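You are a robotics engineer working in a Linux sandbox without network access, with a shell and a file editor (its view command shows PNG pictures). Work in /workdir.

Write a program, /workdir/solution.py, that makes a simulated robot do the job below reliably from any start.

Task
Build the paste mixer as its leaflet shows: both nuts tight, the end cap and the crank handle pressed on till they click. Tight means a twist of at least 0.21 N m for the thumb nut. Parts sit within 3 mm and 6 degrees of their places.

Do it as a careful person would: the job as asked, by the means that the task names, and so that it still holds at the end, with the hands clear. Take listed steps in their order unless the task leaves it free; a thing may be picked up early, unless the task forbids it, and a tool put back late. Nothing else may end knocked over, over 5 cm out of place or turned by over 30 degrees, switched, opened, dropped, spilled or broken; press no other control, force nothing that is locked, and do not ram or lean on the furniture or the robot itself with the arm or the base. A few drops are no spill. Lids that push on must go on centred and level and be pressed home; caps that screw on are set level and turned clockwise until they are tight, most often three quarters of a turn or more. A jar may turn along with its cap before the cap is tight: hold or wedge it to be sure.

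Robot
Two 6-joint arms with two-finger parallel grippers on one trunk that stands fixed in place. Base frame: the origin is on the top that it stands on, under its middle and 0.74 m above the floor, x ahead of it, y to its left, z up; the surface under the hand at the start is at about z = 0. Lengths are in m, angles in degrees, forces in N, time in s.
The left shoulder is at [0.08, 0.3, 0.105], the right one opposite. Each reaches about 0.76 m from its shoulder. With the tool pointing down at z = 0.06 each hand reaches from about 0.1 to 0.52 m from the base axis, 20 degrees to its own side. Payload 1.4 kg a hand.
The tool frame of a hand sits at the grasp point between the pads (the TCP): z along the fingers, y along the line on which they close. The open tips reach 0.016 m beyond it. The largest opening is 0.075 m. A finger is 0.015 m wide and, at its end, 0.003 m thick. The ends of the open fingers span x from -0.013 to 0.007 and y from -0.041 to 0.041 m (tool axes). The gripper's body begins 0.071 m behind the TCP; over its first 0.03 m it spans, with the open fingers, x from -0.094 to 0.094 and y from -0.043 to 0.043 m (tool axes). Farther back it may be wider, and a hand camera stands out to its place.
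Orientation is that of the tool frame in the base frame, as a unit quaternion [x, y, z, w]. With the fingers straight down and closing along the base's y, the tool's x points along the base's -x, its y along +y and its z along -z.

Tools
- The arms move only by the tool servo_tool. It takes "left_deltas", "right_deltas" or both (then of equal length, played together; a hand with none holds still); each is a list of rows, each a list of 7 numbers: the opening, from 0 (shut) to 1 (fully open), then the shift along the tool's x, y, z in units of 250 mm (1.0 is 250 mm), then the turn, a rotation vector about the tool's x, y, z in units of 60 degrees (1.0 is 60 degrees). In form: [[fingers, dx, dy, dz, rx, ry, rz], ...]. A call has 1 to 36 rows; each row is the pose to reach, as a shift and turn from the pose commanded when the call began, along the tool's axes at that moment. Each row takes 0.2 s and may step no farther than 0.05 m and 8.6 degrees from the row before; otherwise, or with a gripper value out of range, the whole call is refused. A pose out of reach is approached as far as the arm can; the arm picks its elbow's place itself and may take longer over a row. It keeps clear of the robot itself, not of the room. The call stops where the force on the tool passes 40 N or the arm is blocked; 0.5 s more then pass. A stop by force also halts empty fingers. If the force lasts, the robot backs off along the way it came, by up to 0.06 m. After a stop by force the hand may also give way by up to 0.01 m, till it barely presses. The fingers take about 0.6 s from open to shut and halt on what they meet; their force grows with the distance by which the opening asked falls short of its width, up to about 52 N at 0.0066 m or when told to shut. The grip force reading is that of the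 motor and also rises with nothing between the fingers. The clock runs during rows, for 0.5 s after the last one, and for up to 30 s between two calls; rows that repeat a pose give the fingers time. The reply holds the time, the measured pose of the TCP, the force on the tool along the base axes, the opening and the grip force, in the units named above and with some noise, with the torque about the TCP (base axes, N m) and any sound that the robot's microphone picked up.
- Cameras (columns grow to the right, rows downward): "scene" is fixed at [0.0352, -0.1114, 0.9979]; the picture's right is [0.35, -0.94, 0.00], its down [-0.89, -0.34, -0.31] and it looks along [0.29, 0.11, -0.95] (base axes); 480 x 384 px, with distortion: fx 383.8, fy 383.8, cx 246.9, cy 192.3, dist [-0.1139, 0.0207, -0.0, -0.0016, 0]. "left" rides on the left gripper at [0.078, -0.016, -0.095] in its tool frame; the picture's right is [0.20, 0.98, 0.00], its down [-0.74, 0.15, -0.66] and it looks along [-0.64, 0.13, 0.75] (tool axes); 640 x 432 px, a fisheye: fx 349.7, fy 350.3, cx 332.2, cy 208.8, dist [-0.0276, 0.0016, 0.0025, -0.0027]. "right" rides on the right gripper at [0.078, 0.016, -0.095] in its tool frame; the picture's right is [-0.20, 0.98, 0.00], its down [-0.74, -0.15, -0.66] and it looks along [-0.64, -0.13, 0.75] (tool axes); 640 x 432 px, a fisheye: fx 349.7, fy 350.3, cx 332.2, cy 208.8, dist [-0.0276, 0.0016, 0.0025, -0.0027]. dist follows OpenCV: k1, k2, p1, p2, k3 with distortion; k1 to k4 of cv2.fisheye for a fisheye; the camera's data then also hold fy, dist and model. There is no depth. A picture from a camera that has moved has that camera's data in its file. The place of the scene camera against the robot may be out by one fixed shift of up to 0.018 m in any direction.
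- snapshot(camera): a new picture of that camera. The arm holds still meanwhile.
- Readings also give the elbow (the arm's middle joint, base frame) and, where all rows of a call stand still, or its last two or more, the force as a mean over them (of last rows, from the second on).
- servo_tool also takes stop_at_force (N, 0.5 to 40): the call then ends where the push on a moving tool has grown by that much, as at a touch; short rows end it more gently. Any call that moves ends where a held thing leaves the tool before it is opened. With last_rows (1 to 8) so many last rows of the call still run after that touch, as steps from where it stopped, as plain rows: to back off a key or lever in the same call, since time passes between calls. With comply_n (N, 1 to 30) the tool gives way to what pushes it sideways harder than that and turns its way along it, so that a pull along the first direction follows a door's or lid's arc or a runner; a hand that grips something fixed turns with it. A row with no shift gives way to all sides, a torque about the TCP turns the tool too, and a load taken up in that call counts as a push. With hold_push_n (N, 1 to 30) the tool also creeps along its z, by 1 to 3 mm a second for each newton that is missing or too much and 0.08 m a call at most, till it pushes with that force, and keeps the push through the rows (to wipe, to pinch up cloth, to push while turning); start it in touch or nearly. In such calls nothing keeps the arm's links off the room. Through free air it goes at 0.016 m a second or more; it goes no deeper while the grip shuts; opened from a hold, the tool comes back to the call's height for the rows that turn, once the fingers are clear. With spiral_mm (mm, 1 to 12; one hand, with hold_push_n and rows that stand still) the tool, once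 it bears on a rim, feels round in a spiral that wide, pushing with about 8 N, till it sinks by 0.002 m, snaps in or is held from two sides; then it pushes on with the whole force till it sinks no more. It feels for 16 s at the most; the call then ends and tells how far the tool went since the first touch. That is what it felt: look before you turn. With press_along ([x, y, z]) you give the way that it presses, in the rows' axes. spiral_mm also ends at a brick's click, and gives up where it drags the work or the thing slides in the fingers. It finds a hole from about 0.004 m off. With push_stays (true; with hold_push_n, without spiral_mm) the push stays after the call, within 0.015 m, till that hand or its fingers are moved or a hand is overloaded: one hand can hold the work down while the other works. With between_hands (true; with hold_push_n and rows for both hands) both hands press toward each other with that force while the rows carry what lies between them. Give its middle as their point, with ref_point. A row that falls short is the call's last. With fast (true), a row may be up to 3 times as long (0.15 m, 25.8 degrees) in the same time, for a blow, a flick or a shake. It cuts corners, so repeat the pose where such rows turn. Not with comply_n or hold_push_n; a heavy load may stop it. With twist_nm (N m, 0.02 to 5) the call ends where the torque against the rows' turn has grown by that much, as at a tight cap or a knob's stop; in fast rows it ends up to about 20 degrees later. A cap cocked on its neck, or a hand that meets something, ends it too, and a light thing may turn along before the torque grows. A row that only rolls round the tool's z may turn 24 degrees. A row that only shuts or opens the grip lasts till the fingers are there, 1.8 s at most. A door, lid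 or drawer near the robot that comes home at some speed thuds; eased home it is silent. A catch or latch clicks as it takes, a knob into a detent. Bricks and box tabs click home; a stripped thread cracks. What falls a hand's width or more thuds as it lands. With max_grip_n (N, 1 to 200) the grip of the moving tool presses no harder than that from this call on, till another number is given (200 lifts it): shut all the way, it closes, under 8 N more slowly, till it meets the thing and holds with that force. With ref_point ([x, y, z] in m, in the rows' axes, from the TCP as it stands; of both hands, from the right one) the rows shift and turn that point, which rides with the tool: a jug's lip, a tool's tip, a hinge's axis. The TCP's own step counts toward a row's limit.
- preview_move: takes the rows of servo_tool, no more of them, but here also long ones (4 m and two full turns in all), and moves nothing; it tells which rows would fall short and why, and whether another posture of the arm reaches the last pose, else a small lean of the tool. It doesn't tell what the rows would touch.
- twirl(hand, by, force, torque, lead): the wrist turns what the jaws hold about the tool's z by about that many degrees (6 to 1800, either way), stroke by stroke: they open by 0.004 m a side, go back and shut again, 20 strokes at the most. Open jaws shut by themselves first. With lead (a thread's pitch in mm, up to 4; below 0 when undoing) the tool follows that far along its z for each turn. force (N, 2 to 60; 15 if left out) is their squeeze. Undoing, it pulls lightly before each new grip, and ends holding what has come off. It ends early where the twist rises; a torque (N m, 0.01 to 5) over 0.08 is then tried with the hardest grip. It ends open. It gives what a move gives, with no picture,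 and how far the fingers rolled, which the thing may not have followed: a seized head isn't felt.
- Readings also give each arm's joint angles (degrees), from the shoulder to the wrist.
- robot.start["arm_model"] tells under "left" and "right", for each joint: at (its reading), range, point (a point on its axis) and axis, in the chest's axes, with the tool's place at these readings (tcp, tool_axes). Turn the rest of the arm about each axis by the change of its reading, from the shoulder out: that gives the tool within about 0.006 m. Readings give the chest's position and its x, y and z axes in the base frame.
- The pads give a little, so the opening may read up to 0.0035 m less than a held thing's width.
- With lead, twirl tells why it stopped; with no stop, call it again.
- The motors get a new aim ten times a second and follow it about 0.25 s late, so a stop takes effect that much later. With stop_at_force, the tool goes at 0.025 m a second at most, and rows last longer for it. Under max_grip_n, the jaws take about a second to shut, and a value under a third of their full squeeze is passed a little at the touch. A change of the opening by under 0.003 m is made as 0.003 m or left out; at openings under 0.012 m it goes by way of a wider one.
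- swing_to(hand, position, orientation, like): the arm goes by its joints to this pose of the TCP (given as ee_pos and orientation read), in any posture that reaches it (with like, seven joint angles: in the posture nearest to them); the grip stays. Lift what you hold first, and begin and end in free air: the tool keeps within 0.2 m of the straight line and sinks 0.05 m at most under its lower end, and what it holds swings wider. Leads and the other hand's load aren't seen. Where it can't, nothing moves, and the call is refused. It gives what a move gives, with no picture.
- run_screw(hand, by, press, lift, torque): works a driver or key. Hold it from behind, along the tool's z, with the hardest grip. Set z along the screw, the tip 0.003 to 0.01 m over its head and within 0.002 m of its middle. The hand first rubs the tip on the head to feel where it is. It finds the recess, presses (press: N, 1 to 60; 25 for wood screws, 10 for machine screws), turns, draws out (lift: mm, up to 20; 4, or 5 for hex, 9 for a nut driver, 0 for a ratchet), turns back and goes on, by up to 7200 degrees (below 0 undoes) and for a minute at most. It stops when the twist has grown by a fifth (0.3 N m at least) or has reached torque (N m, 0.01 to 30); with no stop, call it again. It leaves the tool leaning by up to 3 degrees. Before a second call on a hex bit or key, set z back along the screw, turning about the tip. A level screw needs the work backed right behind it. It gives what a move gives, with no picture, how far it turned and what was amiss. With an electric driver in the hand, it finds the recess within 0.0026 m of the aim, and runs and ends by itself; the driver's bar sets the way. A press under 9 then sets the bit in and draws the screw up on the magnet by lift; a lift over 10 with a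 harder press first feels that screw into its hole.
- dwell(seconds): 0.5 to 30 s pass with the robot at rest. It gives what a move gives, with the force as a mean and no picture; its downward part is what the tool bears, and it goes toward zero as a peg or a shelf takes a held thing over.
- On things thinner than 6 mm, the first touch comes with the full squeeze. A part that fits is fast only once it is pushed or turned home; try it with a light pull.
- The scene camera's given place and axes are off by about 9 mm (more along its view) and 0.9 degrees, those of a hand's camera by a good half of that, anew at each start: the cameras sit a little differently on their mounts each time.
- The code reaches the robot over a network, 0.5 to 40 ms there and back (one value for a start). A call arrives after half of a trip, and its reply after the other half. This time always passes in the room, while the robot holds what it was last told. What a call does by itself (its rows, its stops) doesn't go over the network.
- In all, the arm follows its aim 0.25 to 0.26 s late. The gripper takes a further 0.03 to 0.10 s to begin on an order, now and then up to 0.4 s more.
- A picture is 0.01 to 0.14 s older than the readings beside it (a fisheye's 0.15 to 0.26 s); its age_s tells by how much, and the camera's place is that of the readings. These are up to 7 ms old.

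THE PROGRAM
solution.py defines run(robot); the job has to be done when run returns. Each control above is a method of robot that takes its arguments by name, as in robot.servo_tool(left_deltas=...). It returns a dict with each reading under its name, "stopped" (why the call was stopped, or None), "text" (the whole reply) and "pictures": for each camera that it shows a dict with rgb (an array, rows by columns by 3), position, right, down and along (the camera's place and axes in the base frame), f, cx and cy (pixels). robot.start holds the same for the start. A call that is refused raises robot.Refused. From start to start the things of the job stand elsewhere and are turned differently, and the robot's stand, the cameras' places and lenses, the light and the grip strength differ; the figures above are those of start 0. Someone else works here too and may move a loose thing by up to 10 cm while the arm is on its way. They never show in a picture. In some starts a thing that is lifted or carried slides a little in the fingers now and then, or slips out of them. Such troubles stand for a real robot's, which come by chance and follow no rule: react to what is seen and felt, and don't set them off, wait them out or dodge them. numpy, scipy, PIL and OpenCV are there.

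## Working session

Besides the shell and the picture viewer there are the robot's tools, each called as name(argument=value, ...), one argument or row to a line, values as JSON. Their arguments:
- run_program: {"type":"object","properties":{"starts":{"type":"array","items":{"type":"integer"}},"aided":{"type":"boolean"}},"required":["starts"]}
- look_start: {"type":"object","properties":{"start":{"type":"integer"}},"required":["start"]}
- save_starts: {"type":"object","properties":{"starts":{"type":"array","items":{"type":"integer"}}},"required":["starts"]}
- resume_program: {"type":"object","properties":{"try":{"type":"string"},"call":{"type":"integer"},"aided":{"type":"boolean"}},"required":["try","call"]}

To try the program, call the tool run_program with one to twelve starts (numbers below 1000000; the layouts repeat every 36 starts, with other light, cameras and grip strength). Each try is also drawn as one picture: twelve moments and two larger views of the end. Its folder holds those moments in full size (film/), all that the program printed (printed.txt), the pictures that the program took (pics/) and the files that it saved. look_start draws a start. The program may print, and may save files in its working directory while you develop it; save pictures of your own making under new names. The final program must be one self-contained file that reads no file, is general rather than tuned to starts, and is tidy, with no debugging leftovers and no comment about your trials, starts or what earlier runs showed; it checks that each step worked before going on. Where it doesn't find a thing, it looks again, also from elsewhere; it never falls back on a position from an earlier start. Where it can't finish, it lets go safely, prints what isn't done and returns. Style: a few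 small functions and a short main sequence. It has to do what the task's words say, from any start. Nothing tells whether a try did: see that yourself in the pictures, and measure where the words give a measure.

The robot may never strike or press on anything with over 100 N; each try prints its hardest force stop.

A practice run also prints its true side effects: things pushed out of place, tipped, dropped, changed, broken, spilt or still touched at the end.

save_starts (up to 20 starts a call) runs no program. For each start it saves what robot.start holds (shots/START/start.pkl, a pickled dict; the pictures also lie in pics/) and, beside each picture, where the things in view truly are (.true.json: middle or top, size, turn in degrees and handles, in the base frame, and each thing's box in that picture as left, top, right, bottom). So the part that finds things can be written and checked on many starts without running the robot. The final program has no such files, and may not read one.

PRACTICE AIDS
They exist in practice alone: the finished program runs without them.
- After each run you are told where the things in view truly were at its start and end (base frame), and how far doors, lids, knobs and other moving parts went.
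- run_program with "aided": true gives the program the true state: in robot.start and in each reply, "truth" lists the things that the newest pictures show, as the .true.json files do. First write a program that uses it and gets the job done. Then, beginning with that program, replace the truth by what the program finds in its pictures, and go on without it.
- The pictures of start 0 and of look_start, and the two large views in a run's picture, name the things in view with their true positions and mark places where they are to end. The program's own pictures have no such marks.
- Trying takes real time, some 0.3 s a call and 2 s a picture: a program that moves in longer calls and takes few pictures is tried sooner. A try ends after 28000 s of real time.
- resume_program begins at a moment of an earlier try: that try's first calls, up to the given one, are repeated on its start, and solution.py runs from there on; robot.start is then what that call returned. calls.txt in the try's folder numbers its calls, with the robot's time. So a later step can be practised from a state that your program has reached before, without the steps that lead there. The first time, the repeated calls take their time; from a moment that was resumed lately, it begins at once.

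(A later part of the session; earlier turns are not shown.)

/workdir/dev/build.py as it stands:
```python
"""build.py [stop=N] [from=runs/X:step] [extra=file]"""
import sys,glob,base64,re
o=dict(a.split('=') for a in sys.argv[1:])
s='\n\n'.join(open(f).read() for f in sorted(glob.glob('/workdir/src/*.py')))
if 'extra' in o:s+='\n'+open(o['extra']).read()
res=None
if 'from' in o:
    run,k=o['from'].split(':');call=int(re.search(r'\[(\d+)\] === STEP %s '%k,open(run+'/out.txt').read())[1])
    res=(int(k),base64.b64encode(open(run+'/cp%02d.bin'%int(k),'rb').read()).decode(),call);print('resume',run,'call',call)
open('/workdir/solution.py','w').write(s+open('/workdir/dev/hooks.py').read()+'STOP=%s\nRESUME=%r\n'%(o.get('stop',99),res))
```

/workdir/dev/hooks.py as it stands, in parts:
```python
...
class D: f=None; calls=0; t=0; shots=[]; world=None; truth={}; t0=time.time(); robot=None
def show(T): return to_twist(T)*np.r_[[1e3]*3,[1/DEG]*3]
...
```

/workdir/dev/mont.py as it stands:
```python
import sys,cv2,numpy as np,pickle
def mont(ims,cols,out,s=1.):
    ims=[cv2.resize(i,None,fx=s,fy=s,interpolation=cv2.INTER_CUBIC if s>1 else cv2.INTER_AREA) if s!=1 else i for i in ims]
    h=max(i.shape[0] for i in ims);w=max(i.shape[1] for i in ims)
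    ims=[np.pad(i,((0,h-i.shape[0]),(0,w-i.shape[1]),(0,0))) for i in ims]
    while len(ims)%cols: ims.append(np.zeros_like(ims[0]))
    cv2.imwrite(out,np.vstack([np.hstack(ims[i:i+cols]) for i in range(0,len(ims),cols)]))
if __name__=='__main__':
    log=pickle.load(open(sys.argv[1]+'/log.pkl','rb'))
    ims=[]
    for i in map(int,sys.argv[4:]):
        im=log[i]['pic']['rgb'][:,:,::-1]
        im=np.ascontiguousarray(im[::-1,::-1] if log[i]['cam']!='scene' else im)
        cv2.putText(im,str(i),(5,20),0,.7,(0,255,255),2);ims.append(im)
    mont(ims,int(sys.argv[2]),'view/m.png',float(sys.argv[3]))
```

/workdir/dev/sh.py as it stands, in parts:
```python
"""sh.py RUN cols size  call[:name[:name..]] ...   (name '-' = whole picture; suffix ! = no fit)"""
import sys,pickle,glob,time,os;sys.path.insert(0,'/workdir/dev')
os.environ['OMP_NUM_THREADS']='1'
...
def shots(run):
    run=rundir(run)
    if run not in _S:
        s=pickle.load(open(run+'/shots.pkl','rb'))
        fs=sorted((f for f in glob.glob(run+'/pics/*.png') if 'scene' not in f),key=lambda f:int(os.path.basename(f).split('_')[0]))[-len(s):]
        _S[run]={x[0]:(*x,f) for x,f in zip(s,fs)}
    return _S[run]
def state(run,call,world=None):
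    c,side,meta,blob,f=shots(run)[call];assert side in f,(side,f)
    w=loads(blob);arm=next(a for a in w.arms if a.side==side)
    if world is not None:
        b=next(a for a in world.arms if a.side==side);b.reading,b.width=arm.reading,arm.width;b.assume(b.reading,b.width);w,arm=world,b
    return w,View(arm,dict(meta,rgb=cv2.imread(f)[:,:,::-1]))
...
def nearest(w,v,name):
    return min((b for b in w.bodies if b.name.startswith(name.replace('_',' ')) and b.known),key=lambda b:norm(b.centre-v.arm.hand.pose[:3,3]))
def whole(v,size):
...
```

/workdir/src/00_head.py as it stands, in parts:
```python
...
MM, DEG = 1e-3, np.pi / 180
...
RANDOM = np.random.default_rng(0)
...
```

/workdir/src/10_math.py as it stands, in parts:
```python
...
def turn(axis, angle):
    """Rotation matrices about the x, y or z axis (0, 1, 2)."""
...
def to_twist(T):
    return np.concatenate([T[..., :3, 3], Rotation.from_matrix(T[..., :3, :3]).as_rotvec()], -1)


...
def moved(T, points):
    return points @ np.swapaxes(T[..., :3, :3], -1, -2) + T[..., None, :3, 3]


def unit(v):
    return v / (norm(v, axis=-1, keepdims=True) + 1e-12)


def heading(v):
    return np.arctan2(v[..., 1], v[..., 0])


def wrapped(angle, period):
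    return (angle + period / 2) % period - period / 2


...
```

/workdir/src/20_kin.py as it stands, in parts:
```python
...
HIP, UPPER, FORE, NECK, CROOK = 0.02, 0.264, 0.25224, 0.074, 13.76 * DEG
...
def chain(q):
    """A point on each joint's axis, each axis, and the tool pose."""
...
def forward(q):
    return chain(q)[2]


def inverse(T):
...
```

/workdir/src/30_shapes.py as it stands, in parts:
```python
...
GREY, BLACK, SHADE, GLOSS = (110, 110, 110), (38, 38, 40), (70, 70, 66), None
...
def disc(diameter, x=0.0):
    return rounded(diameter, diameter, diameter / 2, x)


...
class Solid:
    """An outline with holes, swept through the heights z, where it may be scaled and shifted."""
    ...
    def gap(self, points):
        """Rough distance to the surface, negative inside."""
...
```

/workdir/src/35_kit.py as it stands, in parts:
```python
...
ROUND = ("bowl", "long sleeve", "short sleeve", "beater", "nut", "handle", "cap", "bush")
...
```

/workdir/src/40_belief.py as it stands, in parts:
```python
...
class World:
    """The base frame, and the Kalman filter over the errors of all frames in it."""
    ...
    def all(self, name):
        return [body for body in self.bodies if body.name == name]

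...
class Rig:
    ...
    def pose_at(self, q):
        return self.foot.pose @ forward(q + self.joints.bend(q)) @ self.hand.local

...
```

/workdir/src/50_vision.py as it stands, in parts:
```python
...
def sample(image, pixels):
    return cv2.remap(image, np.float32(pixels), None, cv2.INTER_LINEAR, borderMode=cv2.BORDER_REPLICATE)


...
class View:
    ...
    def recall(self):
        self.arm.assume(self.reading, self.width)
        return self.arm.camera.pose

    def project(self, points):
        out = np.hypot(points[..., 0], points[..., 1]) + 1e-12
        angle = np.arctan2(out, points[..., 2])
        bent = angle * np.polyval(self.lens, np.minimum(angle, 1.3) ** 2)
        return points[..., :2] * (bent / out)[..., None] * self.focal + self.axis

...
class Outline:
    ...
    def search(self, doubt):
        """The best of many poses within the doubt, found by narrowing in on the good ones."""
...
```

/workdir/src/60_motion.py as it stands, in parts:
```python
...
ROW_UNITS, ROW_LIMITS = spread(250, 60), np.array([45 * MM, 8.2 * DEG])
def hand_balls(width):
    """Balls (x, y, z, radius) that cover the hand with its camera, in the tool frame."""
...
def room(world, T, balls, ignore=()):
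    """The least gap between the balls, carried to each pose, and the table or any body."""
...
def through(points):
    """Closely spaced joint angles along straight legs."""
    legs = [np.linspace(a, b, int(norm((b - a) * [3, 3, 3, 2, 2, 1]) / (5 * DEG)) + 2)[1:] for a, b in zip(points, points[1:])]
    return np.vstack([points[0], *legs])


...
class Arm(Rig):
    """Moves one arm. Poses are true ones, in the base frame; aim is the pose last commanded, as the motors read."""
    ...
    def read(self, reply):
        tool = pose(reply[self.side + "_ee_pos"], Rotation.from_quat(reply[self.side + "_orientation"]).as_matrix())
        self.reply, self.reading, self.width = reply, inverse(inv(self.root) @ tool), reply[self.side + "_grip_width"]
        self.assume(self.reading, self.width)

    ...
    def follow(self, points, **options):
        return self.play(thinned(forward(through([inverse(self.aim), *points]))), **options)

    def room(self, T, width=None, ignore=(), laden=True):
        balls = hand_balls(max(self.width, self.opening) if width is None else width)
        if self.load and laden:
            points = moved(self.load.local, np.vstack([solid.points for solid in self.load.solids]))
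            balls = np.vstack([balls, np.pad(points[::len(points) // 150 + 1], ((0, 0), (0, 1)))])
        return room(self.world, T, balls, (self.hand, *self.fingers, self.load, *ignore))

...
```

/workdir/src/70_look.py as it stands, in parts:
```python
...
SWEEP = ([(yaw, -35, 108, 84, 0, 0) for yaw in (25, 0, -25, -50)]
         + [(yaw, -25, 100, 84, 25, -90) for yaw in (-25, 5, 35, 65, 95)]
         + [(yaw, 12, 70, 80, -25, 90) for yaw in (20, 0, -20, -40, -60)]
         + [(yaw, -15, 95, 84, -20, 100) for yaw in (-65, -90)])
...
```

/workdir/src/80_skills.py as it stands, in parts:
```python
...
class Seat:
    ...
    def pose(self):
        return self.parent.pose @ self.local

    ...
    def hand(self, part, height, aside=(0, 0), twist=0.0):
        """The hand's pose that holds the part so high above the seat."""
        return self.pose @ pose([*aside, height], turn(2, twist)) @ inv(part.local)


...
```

View /workdir/view/m.png

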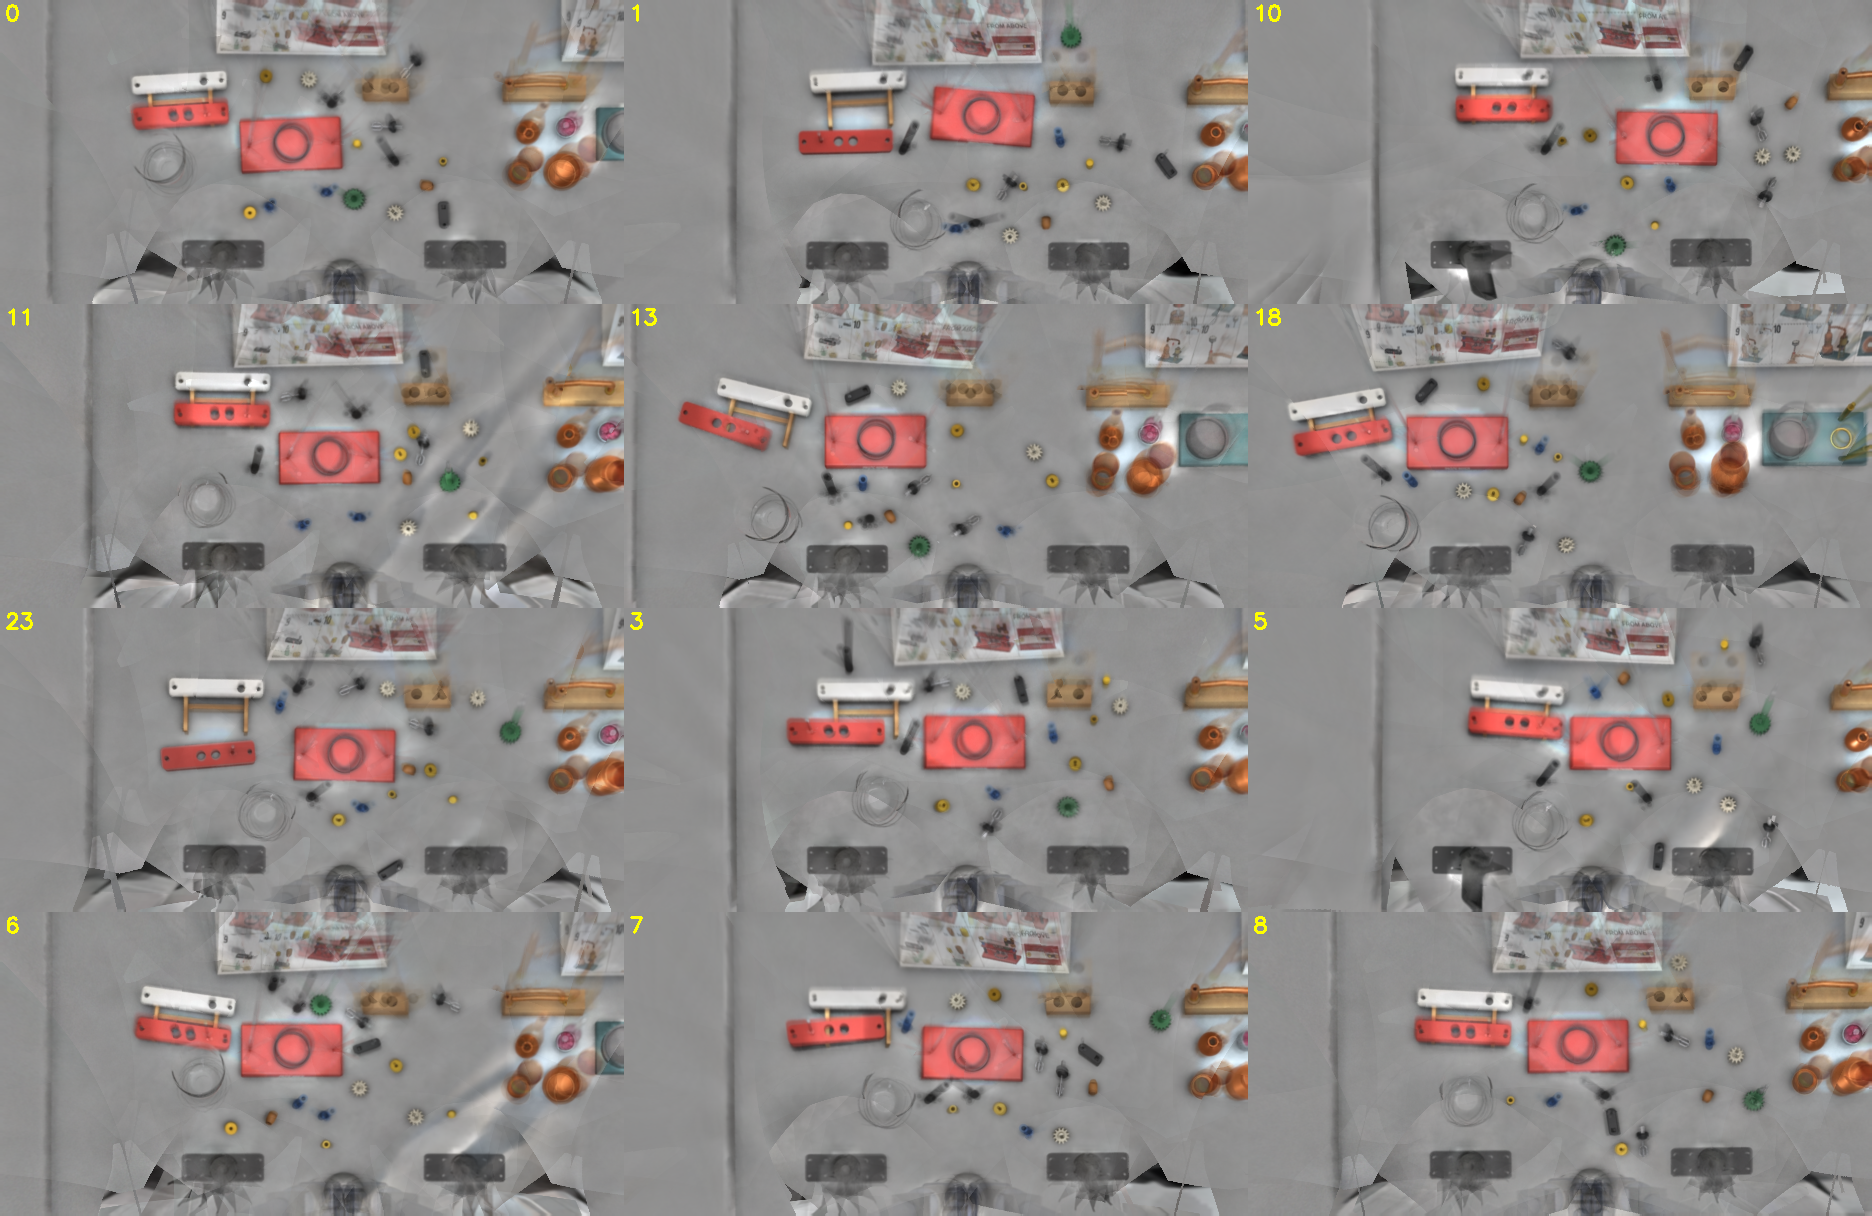

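```bash
cd /workdir && sed -i "s/ and b.known),key=lambda b:norm(b.centre-v.arm.hand.pose\[:3,3\]))/),key=lambda b:norm(b.centre-v.arm.hand.pose[:3,3])+(not b.known))/" dev/sh.py && rm view/m.png && python3 dev/sh.py 008 3 300 191 195 198 191:bowl 195:bowl 198:bowl
```

```text
(no output)
```

View /workdir/view/m.png

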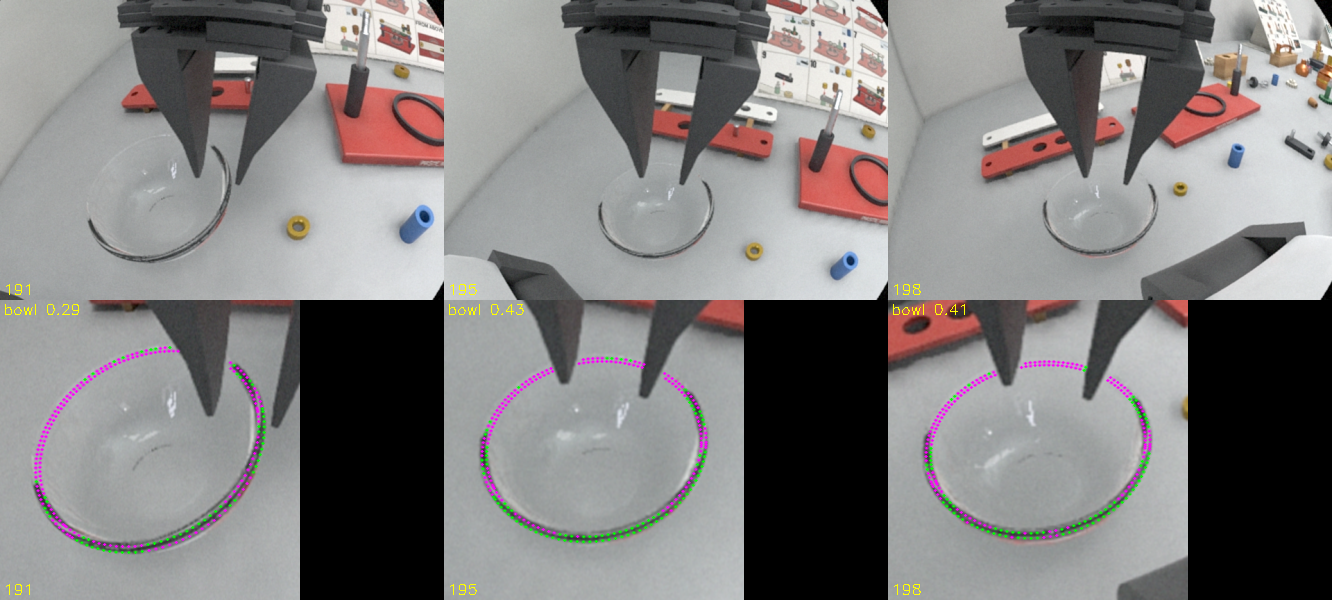

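```bash
cd /workdir && cat > /tmp/a.py <<'E'
import sys;sys.path.insert(0,'/workdir/dev')
from sh import *
ims=[]
w0,_=state('008',191)
for c in (191,195,198,201,19,22,37,34):
    w,v=state('008',c,w0);b=w.all('bowl')[0]
    C=v.recall();e=(inv(b.pose)@C)[:3,3];a0=heading(e)
    ang=a0+np.radians(np.arange(-180,180,.3));r=np.arange(64,40,-.2)*MM
    P=np.dstack([r[:,None]*np.cos(ang),r[:,None]*np.sin(ang),0*r[:,None]*ang+46.5*MM])
    im=sample(v.rgb,v.project(moved(inv(C)@b.pose,P)));im=np.ascontiguousarray(np.uint8(np.clip((im-40)*2.2,0,255))[:,:,::-1])
    for rr in(56,50):im[int((64-rr)/.2),::12]=(0,0,255)
    cv2.putText(im,'%d eye r %.0f z %.0f'%(c,norm(e[:2])/MM,e[2]/MM),(3,14),0,.5,(0,255,255),1);ims.append(im)
mont(ims,1,'view/m.png')
E
python3 /tmp/a.py; python3 - <<'E'
import json
for t in json.load(open('/workdir/shots/8/pics/000_scene.true.json'))['things'] if isinstance(json.load(open('/workdir/shots/8/pics/000_scene.true.json')),dict) else json.load(open('/workdir/shots/8/pics/000_scene.true.json')): print({k:v for k,v in t.items() if k in('name','size')},end=' ')
E
```

```text
{'name': 'mixer base', 'size': [0.25, 0.128, 0.131]} {'name': 'mixer bowl', 'size': [0.114, 0.112, 0.048]} {'name': 'gear deck', 'size': [0.234, 0.054, 0.026]} {'name': 'gear cover', 'size': [0.234, 0.044, 0.005]} {'name': 'long sleeve', 'size': [0.02, 0.02, 0.056]} {'name': 'short sleeve', 'size': [0.02, 0.02, 0.03]} {'name': 'beater', 'size': [0.03, 0.03, 0.08]} {'name': 'small gear', 'size': [0.041, 0.041, 0.019]} {'name': 'long sleeve', 'size': [0.02, 0.02, 0.056]} {'name': 'short sleeve', 'size': [0.02, 0.02, 0.03]} {'name': 'beater', 'size': [0.03, 0.03, 0.08]} {'name': 'small gear', 'size': [0.041, 0.041, 0.019]} {'name': 'bush', 'size': [0.018, 0.018, 0.008]} {'name': 'drive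 gear', 'size': [0.053, 0.053, 0.069]} {'name': 'crank arm', 'size': [0.066, 0.022, 0.03]} {'name': 'thumb nut', 'size': [0.03, 0.03, 0.014]} 
```

View /workdir/view/m.png

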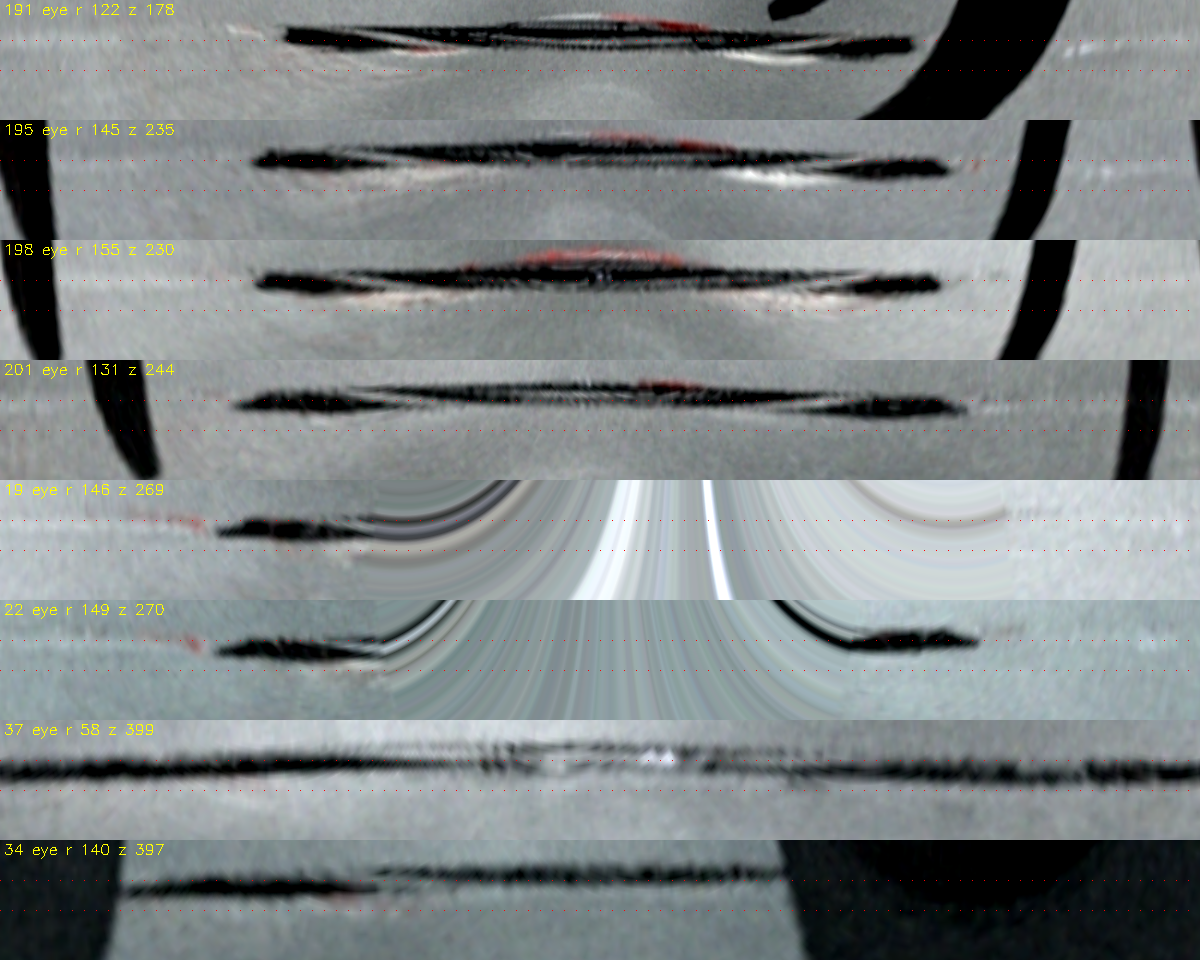

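```bash
cd /workdir && cat > /tmp/a.py <<'E'
import sys;sys.path.insert(0,'/workdir/dev')
from sh import *
print([c for c in shots('008') if c>290])
for c in [c for c in shots('008') if 297<c<315]:
    w,v=state('008',c);print(c,v.arm.side,v.arm.reading/DEG,v.arm.hand.pose[:3,3])
E
python3 /tmp/a.py; sed -n 297,312p runs/008_start8/calls.txt | tr '\n' ';'
```

```text
[293, 296, 300, 304, 307, 311, 313, 317, 320, 323, 330]
300 left [-19.13  -7.77 123.29  69.05  -8.48 -20.96] [0.23 0.25 0.08]
304 left [-11.28 -21.77 117.4   83.91  -7.39 -25.17] [0.2  0.28 0.15]
307 left [-33.3  -44.02 130.39  83.29 -15.66  27.54] [0.17 0.31 0.14]
311 left [ 6.43 15.42 99.03 69.25 20.39 97.59] [0.4  0.32 0.07]
313 left [  6.54  16.75 102.45  64.76  20.29  97.66] [0.4  0.32 0.05]
297 320.5 s servo_tool;298 322.8 s servo_tool;299 323.5 s servo_tool;300 323.5 s snapshot;301 324.3 s servo_tool;302 325.3 s servo_tool;303 326.1 s servo_tool;304 326.1 s snapshot;305 329.1 s servo_tool;306 329.8 s servo_tool;307 329.9 s snapshot;308 332.1 s servo_tool;309 334.7 s servo_tool;310 335.4 s servo_tool;311 335.5 s snapshot;312 336.7 s servo_tool;
```

```bash
cd /workdir && cat > /tmp/x.py <<'E'
def run(robot):
    world=World();arms=[Arm(world,robot,s) for s in('left','right')]
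    for arm in arms: arm.follow([np.radians([0, 5, 70, 75, 0, 0]), np.radians([25, -40, 112, 84, 0, 0]) * arm.mirror])
    out=[]
    for arm in arms:
        arm.follow([np.radians([10,-10,95,60,0,0])*arm.mirror])
        for k in range(150):
            while 1:
                q=RANDOM.uniform([-100,-75,95,20,-60,-115],[60,30,170,87,60,115])*DEG*arm.mirror
                p=forward(q)[:3,3]
                if p[2]>-.1 and (norm(p[:2])<.16 or norm((p+arm.root[:3,3])[:2])<.14):break
            Q=np.linspace(inverse(arm.aim),q,37)[1:]
            rows=np.c_[np.full(36,.4),to_twist(inv(arm.aim)@forward(Q))/ROW_UNITS]
            try:out.append((arm.side,Q,robot.r.preview_move(**{arm.side+'_deltas':rows.tolist()})['text']))
            except robot.Refused as e:out.append((arm.side,Q,'REF '+str(e)))
        arm.follow([np.radians([25, -40, 112, 84, 0, 0]) * arm.mirror])
    pickle.dump(out,open('pv.pkl','wb'))
E
python3 dev/build.py extra=/tmp/x.py
```

```text
(no output)
```

run_program(
  starts=[8],
  aided=true,
)

```text
start 8: the program ran to its end; ended at 23 s after 306 calls; force stops 0; side effects: none; picture: runs/009_start8/film.png
truly, at the start (base frame, m): mixer base middle [0.355, 0.03, 0.066], turned -90.0 degrees; mixer bowl middle [0.224, 0.305, 0.024], turned 85.0 degrees; gear deck middle [0.39, 0.315, 0.025], turned -93.0 degrees; gear cover middle [0.471, 0.31, 0.015], turned -93.0 degrees; long sleeve middle [0.46, 0.154, 0.028], turned -96.0 degrees; short sleeve middle [0.218, 0.095, 0.015], turned -10.0 degrees; beater middle [0.372, -0.212, 0.013], turned 158.0 degrees; small gear middle [0.329, -0.364, 0.01], turned 64.0 degrees; long sleeve middle [0.232, -0.036, 0.028], turned 10.0 degrees; short sleeve middle [0.362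, -0.298, 0.015], turned 57.0 degrees; beater middle [0.117, -0.129, 0.013], turned 93.0 degrees; small gear middle [0.561, -0.223, 0.01], turned 59.0 degrees; bush middle [0.223, 0.199, 0.004], turned -11.0 degrees; drive gear middle [0.214, -0.406, 0.035], turned -122.0 degrees; crank arm middle [0.166, -0.053, 0.015], turned 8.0 degrees; thumb nut middle [0.496, -0.005, 0.007], turned -20.0 degrees
truly, at the end (base frame, m): mixer base middle [0.355, 0.03, 0.066], turned -90.0 degrees; mixer bowl middle [0.224, 0.305, 0.024], turned 85.0 degrees; gear deck middle [0.39, 0.315, 0.025], turned -93.0 degrees; gear cover middle [0.471, 0.31, 0.015], turned -93.0 degrees; long sleeve middle [0.46, 0.154, 0.028], turned -96.0 degrees; short sleeve middle [0.218, 0.095, 0.015], turned -10.0 degrees; beater middle [0.372, -0.212, 0.013], turned 158.0 degrees; small gear middle [0.329, -0.364, 0.01], turned 64.0 degrees; long sleeve middle [0.232, -0.036, 0.028], turned 10.0 degrees; short sleeve middle [0.362, -0.298, 0.015], turned 57.0 degrees; beater middle [0.117, -0.129, 0.013], turned 93.0 degrees; small gear middle [0.561, -0.223, 0.01], turned 59.0 degrees; bush middle [0.223, 0.199, 0.004], turned -11.0 degrees; drive gear middle [0.214, -0.406, 0.035], turned -122.0 degrees; crank arm middle [0.166, -0.053, 0.015], turned 8.0 degrees; thumb nut middle [0.496, -0.005, 0.007], turned -20.0 degrees
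```

```bash
cd /workdir && python3 - <<'E'
import pickle,glob,re,collections
o=pickle.load(open(sorted(glob.glob('runs/*'))[-1]+'/pv.pkl','rb'))
for s,Q,t in o[:3]:print(t[:500]);print()
print(collections.Counter(m for s,Q,t in o for m in set(re.findall(r'row \d+: ([a-z\' ]+)',t))))
E
```

```text
left hand would fall short: row 19, 20, 21, 22, 23, 24, 25, 26, 27, 28, 29, 30, 31, 32, 33, 34, 35, 36 (row 19: the arm would meet the robot's body; short by 0.015 m and 3.0 degrees; no clear posture reaches the last pose from here)

every row is in reach

left hand would fall short: row 35, 36 (row 35: the arm would meet the robot's body; short by 0.008 m and 1.0 degrees; no clear posture reaches the last pose from here; it does with the tool turned by [-15.0, 26.0, -1.0] degrees about the base axes)

Counter({"the arm would meet the robot's body": 170, 'joint ': 2})
```

```bash
cd /workdir && cat > /tmp/a.py <<'E'
import sys;sys.path.insert(0,'/workdir/dev')
from sh import *
import re
o=pickle.load(open('runs/009_start8/pv.pkl','rb'))
w,_=state('008',119)
for b in w.bodies:b.known=False
obs=w.all('obstacle')[:3]
B=hand_balls(.03)
def feats(side,q):
    a=w.arms[side=='right'];pts,_,T=chain(q);P=moved(T,B[:,:3]);out=[]
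    for i in(1,2):
        A,d=pts[i],pts[i+1]-pts[i];t=np.clip((P-A)@d/(d@d),0,1 if i==1 else .7);out.append((norm(P-A-t[:,None]*d,axis=1)-B[:,3]).min())
    W=moved(a.root,P)
    for b in (obs[0],obs[1+(side=='right')]):out.append(min((s.gap(moved(inv(b.pose),W))-B[:,3]).min() for s in b.solids))
    return np.array(out)/MM
F=[];G=[]
for s,Q,t in o:
    m=re.search(r"row (\d+): the arm would meet",t)
    if m:q=Q[int(m[1])-1];F.append(np.r_[feats(s,q),q/DEG,(w.arms[s=='right'].root@forward(q))[:3,3]/MM])
    elif 'every' in t:G.append(feats(s,Q[-1]))
F=np.array(F);G=np.array(G);np.set_printoptions(precision=0)
print('free min',np.sort(G,0)[[0,3,10]])
th=np.array([45,20,5,5]);m=(F[:,:4]-th).min(1);print(np.bincount((F[:,:4]-th).argmin(1)))
print(F[np.argsort(-m)[:22]])
E
python3 /tmp/a.py
```

```text
free min [[  5.  33. -37. -33.]
 [ 22.  34. -19. -15.]
 [ 50.  36.  12.   4.]]
[81  3 23 63]
[[  95.   48.   79.   41.  -57.  -13.  133.   69.    7.  -59.   88.  150.   63.]
 [  75.   53.  353.   30.  -40.  -12.  144.   63.   22.  -79.   89. -459.   40.]
 [  98.   43.   49.   35.   77.  -12.  131.   76.  -17.  -89.   87. -156.   59.]
 [  66.   51.  351.   26.   36.  -21.  142.   65.  -18.   44.  103.  431.   59.]
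 [  71.   50.  108.   25.  -39.    7.  136.   67.   28.  -28.   82.  157.   44.]
 [  95.   43.  103.   24.  -45.    4.  129.   75.   10.  -42.  103.  174.   55.]
 [  85.   37.  131.   28.   83.  -57.  131.   83.  -34.  -92.   18. -181.  160.]
 [  81.   49.   22.   34.   78.   13.  137.   70.  -39.   30.  -36. -171.   60.]
 [  61.   39.  352.   31.   48.   -3.  139.   80.  -30.   74.   34.  451.   84.]
 [  86.   39.  308.   18.  -50.   18.  132.   79.    6.   82.  136. -352.   20.]
 [  58.   44.  280.   18.   36.  -26.  139.   74.  -24.  -78.  134.  387.   60.]
 [  57.   48.  186.   17.    2.  -16.  141.   69.   19.  -30.  154.  229.   59.]
 [  59.   72.   27.   17.  -64.  -43.  162.   33.   21. -102.   53.   84.   48.]
 [  56.   54.  319.   25.  -27.  -23.  149.   63.   27.  -69.  101. -445.   52.]
 [  56.   43.  248.   30.   40.   -3.  143.   76.   25.  -60.  183.  265.   64.]
 [  54.   46.  163.   26.  -13.    1.  137.   73.   22.  -25.  125.  203.   57.]
 [  54.   41.   83.   17.  -66.  -22.  140.   78.   35.   90.   46.  185.   62.]
 [  64.   43.  318.   14.   41.   18.  128.   75.  -12.  -37.  134.  376.   27.]
 [  53.   45.   76.   24.   76.   -0.  144.   74.   30.  -75.  196. -246.   57.]
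 [  53.   42.  263.   19.  -11.   16.  143.   77.  -27.   56.  132.  397.   58.]
 [  54.   58.  306.   13.   18.  -18.  151.   58.  -41.   30.  101.  447.   59.]
 [  62.   53.  250.   12.  -24.   12.  144.   63.    5.   74.  129. -300.  -17.]]
```

```bash
cd /workdir && cat >> /tmp/a.py <<'E'
def f2(side,q):
    pts,_,T=chain(q);P=moved(T,B[:,:3]);return np.r_[feats(side,q),(norm(P-pts[1],axis=1)-B[:,3]).min()/MM]
F=[];G=[]
for s,Q,t in o:
    m=re.search(r"row (\d+): the arm would meet",t)
    if m:k=int(m[1])-1;F.append(f2(s,Q[k]));G+=[f2(s,q) for q in Q[max(k-6,0):k]]
    elif 'every' in t:G+=[f2(s,q) for q in Q[-4:]]
F=np.array(F);G=np.array(G)
print(len(F),len(G))
for r1 in(45,55,62):
  for r2 in(70,80,90,100):
    for c in(0,10,25):
      th=np.array([r1,0,c,min(c,10),r2]);print((r1,r2,c),((F-th).min(1)>0).sum(),int((F-th).min(1).max()),((G-th).min(1)<0).sum(),end=' | ')
    print()
E
python3 /tmp/a.py | tail -13
```

```text
170 1532
(45, 70, 0) 16 29 601 | (45, 70, 10) 12 26 648 | (45, 70, 25) 11 26 699 | 
(45, 80, 0) 12 19 762 | (45, 80, 10) 9 19 789 | (45, 80, 25) 8 19 839 | 
(45, 90, 0) 6 9 915 | (45, 90, 10) 4 9 935 | (45, 90, 25) 3 9 983 | 
(45, 100, 0) 2 9 1020 | (45, 100, 10) 0 0 1040 | (45, 100, 25) 0 0 1086 | 
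(55, 70, 0) 13 29 684 | (55, 70, 10) 9 26 726 | (55, 70, 25) 8 26 777 | 
(55, 80, 0) 11 19 801 | (55, 80, 10) 8 19 828 | (55, 80, 25) 7 19 878 | 
(55, 90, 0) 6 9 928 | (55, 90, 10) 4 9 948 | (55, 90, 25) 3 9 996 | 
(55, 100, 0) 2 9 1021 | (55, 100, 10) 0 0 1041 | (55, 100, 25) 0 0 1087 | 
(62, 70, 0) 13 29 745 | (62, 70, 10) 9 26 781 | (62, 70, 25) 8 26 832 | 
(62, 80, 0) 11 19 832 | (62, 80, 10) 8 19 858 | (62, 80, 25) 7 19 908 | 
(62, 90, 0) 6 9 941 | (62, 90, 10) 4 9 961 | (62, 90, 25) 3 9 1009 | 
(62, 100, 0) 2 9 1025 | (62, 100, 10) 0 0 1045 | (62, 100, 25) 0 0 1091 | 
```

```bash
cd /workdir && cat > /tmp/a.py <<'E'
import sys;sys.path.insert(0,'/workdir/dev')
from sh import *
import re
from scipy.optimize import minimize
o=pickle.load(open('runs/009_start8/pv.pkl','rb'))
Q=[];Y=[];S=[]
for s,q,t in o:
    m=re.search(r"row (\d+): the arm would meet",t)
    if m:k=int(m[1])-1;a=q[max(k-3,0):k+1];Y+=[0]*(len(a)-1)+[1]
    elif 'every' in t:a=q[-2:];Y+=[0,0]
    else:continue
    Q+=list(a);S+=[1 if s=='left' else -1]*len(a)
Q,Y,S=map(np.array,(Q,Y,S));pts,_,T=chain(Q)
np.set_printoptions(precision=0)
def model(p,parts=False):
    B=np.array([[p[0],0,p[1],p[2]],[p[3],0,p[4],p[5]],[p[6],0,p[7],p[8]],[-44,0,-150,p[9]]])*MM
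    P=moved(T,B[:,:3]);R=B[:,3]
    A,d=pts[:,1,None],(pts[:,2]-pts[:,1])[:,None];t=np.clip(((P-A)*d).sum(-1)/UPPER**2,0,1)
    up=norm(P-A-t[...,None]*d,axis=-1)-R-p[10]*MM
    col=np.hypot(norm(P[...,:2]-pts[:,1,None,:2]*p[15]/20,axis=-1),np.maximum(np.abs(P[...,2]-p[11]*MM)-p[12]*MM,0))-R-p[13]*MM
    W=P+np.c_[0*S+.06,.3*S,0*S][:,None];mast=norm(W[...,:2]-[p[16]*MM,0],axis=-1)-R-p[14]*MM
    g=np.stack([up,col,mast],1)/MM
    return g if parts else g.min((1,2))
loss=lambda p:np.sum(np.where(Y,3*np.logaddexp(0,model(p)/2),np.logaddexp(0,-model(p)/2)))
p=np.array([80,-100,30,-44,-84,50,-10,-10,15,45,40,-30,60,55,30,10,0.])
r=minimize(loss,p,method='Powell',options=dict(maxfev=9000));p=r.x;print(r.fun,p);g=model(p)
print('fail',np.percentile(g[Y==1],[50,90,97,100]),'free',np.percentile(g[Y==0],[0,3,10,50]))
print(np.bincount(model(p,1)[Y==1].reshape(-1,12).argmin(1),minlength=12).reshape(3,4))
E
python3 /tmp/a.py
```

```text
1465.0795726004487 [  59. -129.   35.  -37.  -35.   68.  -10.  -10.   15.   76.   53.  -77.   60.   24.    4.   18.   14.]
fail [-5.  9. 24. 31.] free [-41. -18.  -5.  12.]
[[79 54  0  9]
 [ 0  5  0  0]
 [ 5 17  0  1]]
```

```bash
cd /workdir && cat > dev/ed.py <<'E'
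def sub(f,a,b,n=1):
    import glob
    p=glob.glob('/workdir/src/%s*'%f)[0] if '/' not in f else f;s=open(p).read()
    assert s.count(a)>=1,(f,a[:60]);assert n!=1 or s.count(a)==1,(f,'many',a[:60])
    open(p,'w').write(s.replace(a,b))
E
python3 - <<'E'
import sys;sys.path.insert(0,'/workdir/dev')
from ed import sub
sub('30','''def lathe(''','''class Glass(Solid):
    """A glass rim shows as a dark band where its wall is seen edge-on, and not at all elsewhere."""

    def outline(self, eye):
        points, tangents, normals = super().outline(eye)
        out, sight = unit(points * [1, 1, 0]), eye - points
        slope = np.sum(sight * out, 1) / sight[:, 2]
        on = np.abs(slope - 0.05) < 0.5
        return (points + 5 * MM * np.maximum(slope, 0)[:, None] * out)[on], tangents[on], normals[on]


def lathe(''')
sub('35','Solid(SHADE, [46, 46.5], disc(112), disc(107.5))','Glass(SHADE, [47.8, 48], disc(112.8), disc(106.4))')
sub('20','''def slack(q):''','''def fold(q):
    """The gap between the hand and its own upper arm and shoulder; it errs on the safe side."""
    points, _, tool = chain(q)
    balls = np.array([[86, 0, -103, 35], [-6, 0, -84, 50], [-78, 0, -84, 45], [0, 0, 0, 25]]) * MM
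    hand, upper = moved(tool, balls[:, :3]) - points[..., 1:2, :], unit(points[..., 2:3, :] - points[..., 1:2, :])
    beside = hand - upper * np.clip(np.sum(hand * upper, -1, keepdims=True), 0, UPPER)
    return (np.minimum(norm(beside, axis=-1) - 48 * MM, norm(hand, axis=-1) - 100 * MM) - balls[:, 3]).min(-1)


def slack(q):''')
sub('60','''        ends = self.room(self.pose_at(np.array([start, goal])))
''','''        gaps = lambda q: np.minimum(self.room(self.pose_at(q)), 12 * MM + 0.2 * fold(q))
        ends = gaps(np.array([start, goal]))
''')
sub('60','''            path = self.pose_at(through(points))
            away = norm(path[:, None, :3, 3] - path[[0, -1], :3, 3], axis=2)
            if (self.room(path) > np.minimum((ends - MM + 0.15 * away).min(1), 12 * MM)).all():''','''            path = through(points)
            places = forward(path)[:, :3, 3]
            away = norm(places[:, None] - places[[0, -1]], axis=2)
            if (gaps(path) > np.minimum((ends - MM + 0.15 * away).min(1), 12 * MM)).all():''')
sub('65','''    return np.where(spare > 3 * DEG, cost, np.inf)''','''    return np.where(spare > 3 * DEG, cost + np.exp(-fold(q).min(0) / (10 * MM)), np.inf)''')
sub('70','''(slack(q) > 3 * DEG) & (slope''','''(slack(q) > 3 * DEG) & (fold(q) > 0) & (slope''')
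sub('80','''    while height > floor + 1.2 * MM:''','''    while height > floor + (3 if radius else 1.2) * MM:''')
E
cat > /tmp/a.py <<'E'
import sys;sys.path.insert(0,'/workdir/dev')
from sh import *
print(fold(np.radians(SWEEP+[(25,-40,112,84,0,0),(-33.3,-44.02,130.39,83.29,-15.66,27.54)]))/MM)
E
python3 /tmp/a.py; python3 dev/sh.py 008 4 250 191:bowl 195:bowl 198:bowl 37:bowl; python3 dev/build.py from=runs/008_start8:2
```

```text
[ 12.84  12.84  12.84  12.84 122.76 122.76 122.76 122.76 122.76 187.65 187.65 187.65 187.65 187.65 138.05 138.05   3.83 -30.89]
resume runs/008_start8 call 187
```

View /workdir/view/m.png

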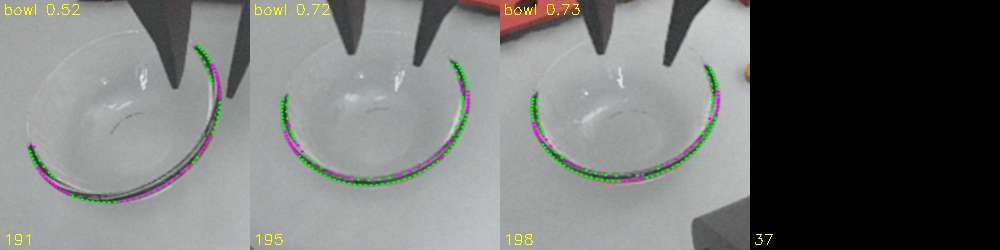

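resume_program(
  try="008_start8",
  call=187,
  aided=true,
)

```text
start 8: the program ran to its end; ended at 241 s after 31 calls; force stops 0; side effects: mx bowl is still touched; picture: runs/010_start8/film.png
truly, at the start (base frame, m): mixer base middle [0.355, 0.03, 0.066], turned -90.0 degrees; mixer bowl middle [0.224, 0.305, 0.024], turned 85.0 degrees; gear deck middle [0.39, 0.315, 0.025], turned -93.0 degrees; gear cover middle [0.471, 0.31, 0.015], turned -93.0 degrees; long sleeve middle [0.46, 0.154, 0.028], turned -96.0 degrees; short sleeve middle [0.218, 0.095, 0.015], turned -10.0 degrees; beater middle [0.372, -0.212, 0.013], turned 158.0 degrees; small gear middle [0.329, -0.364, 0.01], turned 64.0 degrees; long sleeve middle [0.232, -0.036, 0.028], turned 10.0 degrees; short sleeve middle [0.362, -0.298, 0.015], turned 57.0 degrees; beater middle [0.117, -0.129, 0.013], turned 93.0 degrees; small gear middle [0.561, -0.223, 0.01], turned 59.0 degrees; bush middle [0.223, 0.199, 0.004], turned -11.0 degrees; drive gear middle [0.214, -0.406, 0.035], turned -122.0 degrees; crank arm middle [0.166, -0.053, 0.015], turned 8.0 degrees; thumb nut middle [0.496, -0.005, 0.007], turned -20.0 degrees
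truly, at the end (base frame, m): mixer base middle [0.355, 0.03, 0.066], turned -90.0 degrees; mixer bowl middle [0.357, 0.026, 0.041], turned -51.0 degrees; gear deck middle [0.39, 0.315, 0.025], turned -93.0 degrees; gear cover middle [0.471, 0.31, 0.015], turned -93.0 degrees; long sleeve middle [0.355, 0.134, 0.044], turned -96.0 degrees; short sleeve middle [0.218, 0.095, 0.015], turned -10.0 degrees; beater middle [0.372, -0.212, 0.013], turned 158.0 degrees; small gear middle [0.329, -0.364, 0.01], turned 64.0 degrees; long sleeve middle [0.355, -0.074, 0.044], turned -19.0 degrees; short sleeve middle [0.362, -0.298, 0.015], turned 57.0 degrees; beater middle [0.117, -0.129, 0.013], turned 93.0 degrees; small gear middle [0.561, -0.223, 0.01], turned 59.0 degrees; bush middle [0.223, 0.199, 0.004], turned -11.0 degrees; drive gear middle [0.214, -0.406, 0.035], turned -122.0 degrees; crank arm middle [0.166, -0.053, 0.015], turned 8.0 degrees; thumb nut middle [0.496, -0.005, 0.007], turned -20.0 degrees
```

```bash
cd /workdir && cat $(ls -d runs/* | tail -1)/out.txt | cut -c1-170
```

```text
[187] === STEP 2 bowl t 0 real 0 cpu 0
[187] plan bowl left cost 0.4 2 tilt 10
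[198] gripped bowl width 5.3 off [ 0.2 0.7 0.1 -0.2 0.2 0.1]
[200] held 0.53 [-0.8 -1.3 0.2 1.2 -1.2 5.7] w 4.6
[203] held 0.74 [-0. -0.2 -0.1 0.1 -0.6 0. ] w 4.6
[209] held 0.68 [ 0. -0.1 -0. -0. -0.4 -0. ] w 4.6
[212] down r 0.0 [0.3 0.8 5.1] [0.6, 1.2, -0.5]
[213] down r 0.0 [-1.2 5.1 4.1] [1.0, -2.2, 1.4]
[214] down r 1.2 [-1.1 5. 4. ] [-0.9, 1.9, 0.9]
[215] down r 2.4 [-0.8 5.1 4.3] [1.6, -4.4, 1.9]
[216] down r 3.6 [-1.3 4.6 4.2] [-0.6, 0.5, 0.2]
[217] down r 4.8 [-1. 4.2 4.1] [-2.8, 5.0, -1.4]
[218] down r 6.0 [0.2 4.9 3.9] [-0.3, -0.5, 2.2]
[218] SETBACK the bowl does not go down
[218] END t 241 real 49 cpu 2
```

```bash
cd /workdir && python3 - <<'E'
import pickle
log=pickle.load(open('/workdir/runs/006_start8/log.pkl','rb'))
for l in log[10:12]:
    for t in l['truth'][:8]:
        if t['name'] in('beater','mixer base','mixer bowl'):print(t)
E
python3 dev/sh.py 010 3 300 191 200 209; ls runs/010_start8/film
```

```text
{'name': 'mixer base', 'centre': [0.355, 0.03, 0.066], 'size': [0.25, 0.128, 0.131], 'yaw': -90.0, 'tilt': 0, 'foot_top_z': [0.0, 0.131]}
{'name': 'mixer bowl', 'centre': [0.224, 0.305, 0.024], 'size': [0.114, 0.112, 0.048], 'yaw': 85.0, 'tilt': 0, 'foot_top_z': [0.0, 0.048]}
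{'name': 'beater', 'centre': [0.372, -0.212, 0.013], 'size': [0.03, 0.03, 0.08], 'yaw': 158.0, 'tilt': 83, 'foot_top_z': [-0.006, 0.033]}
{'name': 'mixer base', 'centre': [0.355, 0.03, 0.066], 'size': [0.25, 0.128, 0.131], 'yaw': -90.0, 'tilt': 0, 'foot_top_z': [0.0, 0.131]}
{'name': 'mixer bowl', 'centre': [0.224, 0.305, 0.024], 'size': [0.114, 0.112, 0.048], 'yaw': 85.0, 'tilt': 0, 'foot_top_z': [0.0, 0.048]}
{'name': 'beater', 'centre': [0.372, -0.212, 0.013], 'size': [0.03, 0.03, 0.08], 'yaw': 158.0, 'tilt': 83, 'foot_top_z': [-0.006, 0.033]}
00_0s.png
01_18s.png
02_30s.png
03_53s.png
04_71s.png
05_82s.png
06_104s.png
07_117s.png
08_153s.png
09_182s.png
10_204s.png
11_241s.png
```

View /workdir/view/m.png

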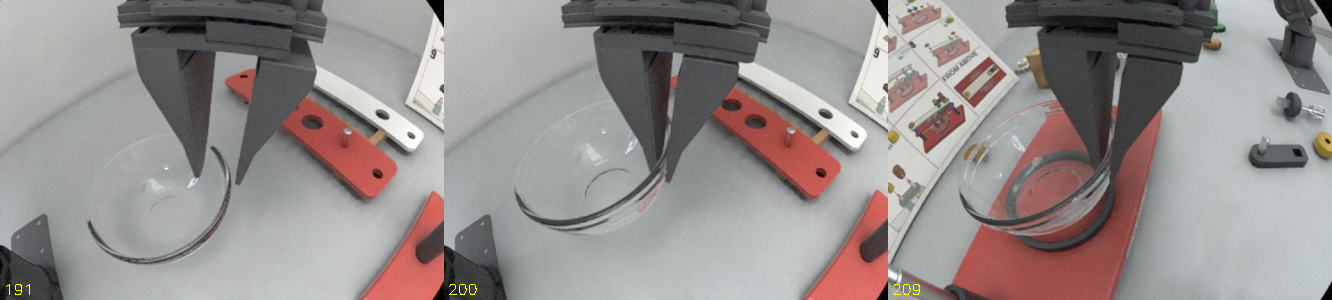

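```bash
cd /workdir && cat >> dev/hooks.py <<'E'
NAMES={'mixer base':'base','mixer bowl':'bowl','gear deck':'deck','gear cover':'cover','crank arm':'crank','thumb nut':'nut','crank handle':'handle','end cap':'cap'}
def err(part):
    """belief minus truth, in the mixer base's axes"""
    if not D.truth: return ''
    base=part.world.all('base')[0]
    for t in D.truth:
        if t['name']=='mixer base': D.base=pose([*t['centre'][:2],0],turn(2,t['yaw']*DEG))
    c=[t for t in D.truth if NAMES.get(t['name'],t['name'])==part.name]
    if not c or not hasattr(D,'base'): return '| -'
    me=moved(inv(base.pose),part.centre)[0];d=lambda t:me-moved(inv(D.base),np.array(t['centre']))[0]
    t=min(c,key=lambda t:norm(d(t)));R=(inv(base.pose)@part.pose)[:3,:3]
    s='| err %s tilt %.0f/%d'%(d(t)/MM,np.arccos(min(R[2,2],1))/DEG,t['tilt'])
    if part.name not in ROUND or part.name=='beater': s+=' dyaw %.0f'%(wrapped(heading(R[:,0])-t['yaw']*DEG+heading(D.base[:3,0]),np.pi/2)/DEG)
    return s
E
python3 - <<'E'
import sys;sys.path.insert(0,'/workdir/dev')
from ed import sub
sub('80','''"w %.1f" % (arm.width / MM))''','''"w %.1f" % (arm.width / MM), err(part))''')
sub('80','''arm.reply[arm.side + "_force"])''','''arm.reply[arm.side + "_force"], err(part))''')
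sub('80','''show(inv(seat.pose) @ part.pose))''','''show(inv(seat.pose) @ part.pose), err(part))''')
sub('80','''@ arm.hand.pose))  #DEV''','''@ arm.hand.pose), err(part))  #DEV''')
E
python3 dev/build.py from=runs/008_start8:2
```

```text
resume runs/008_start8 call 187
```

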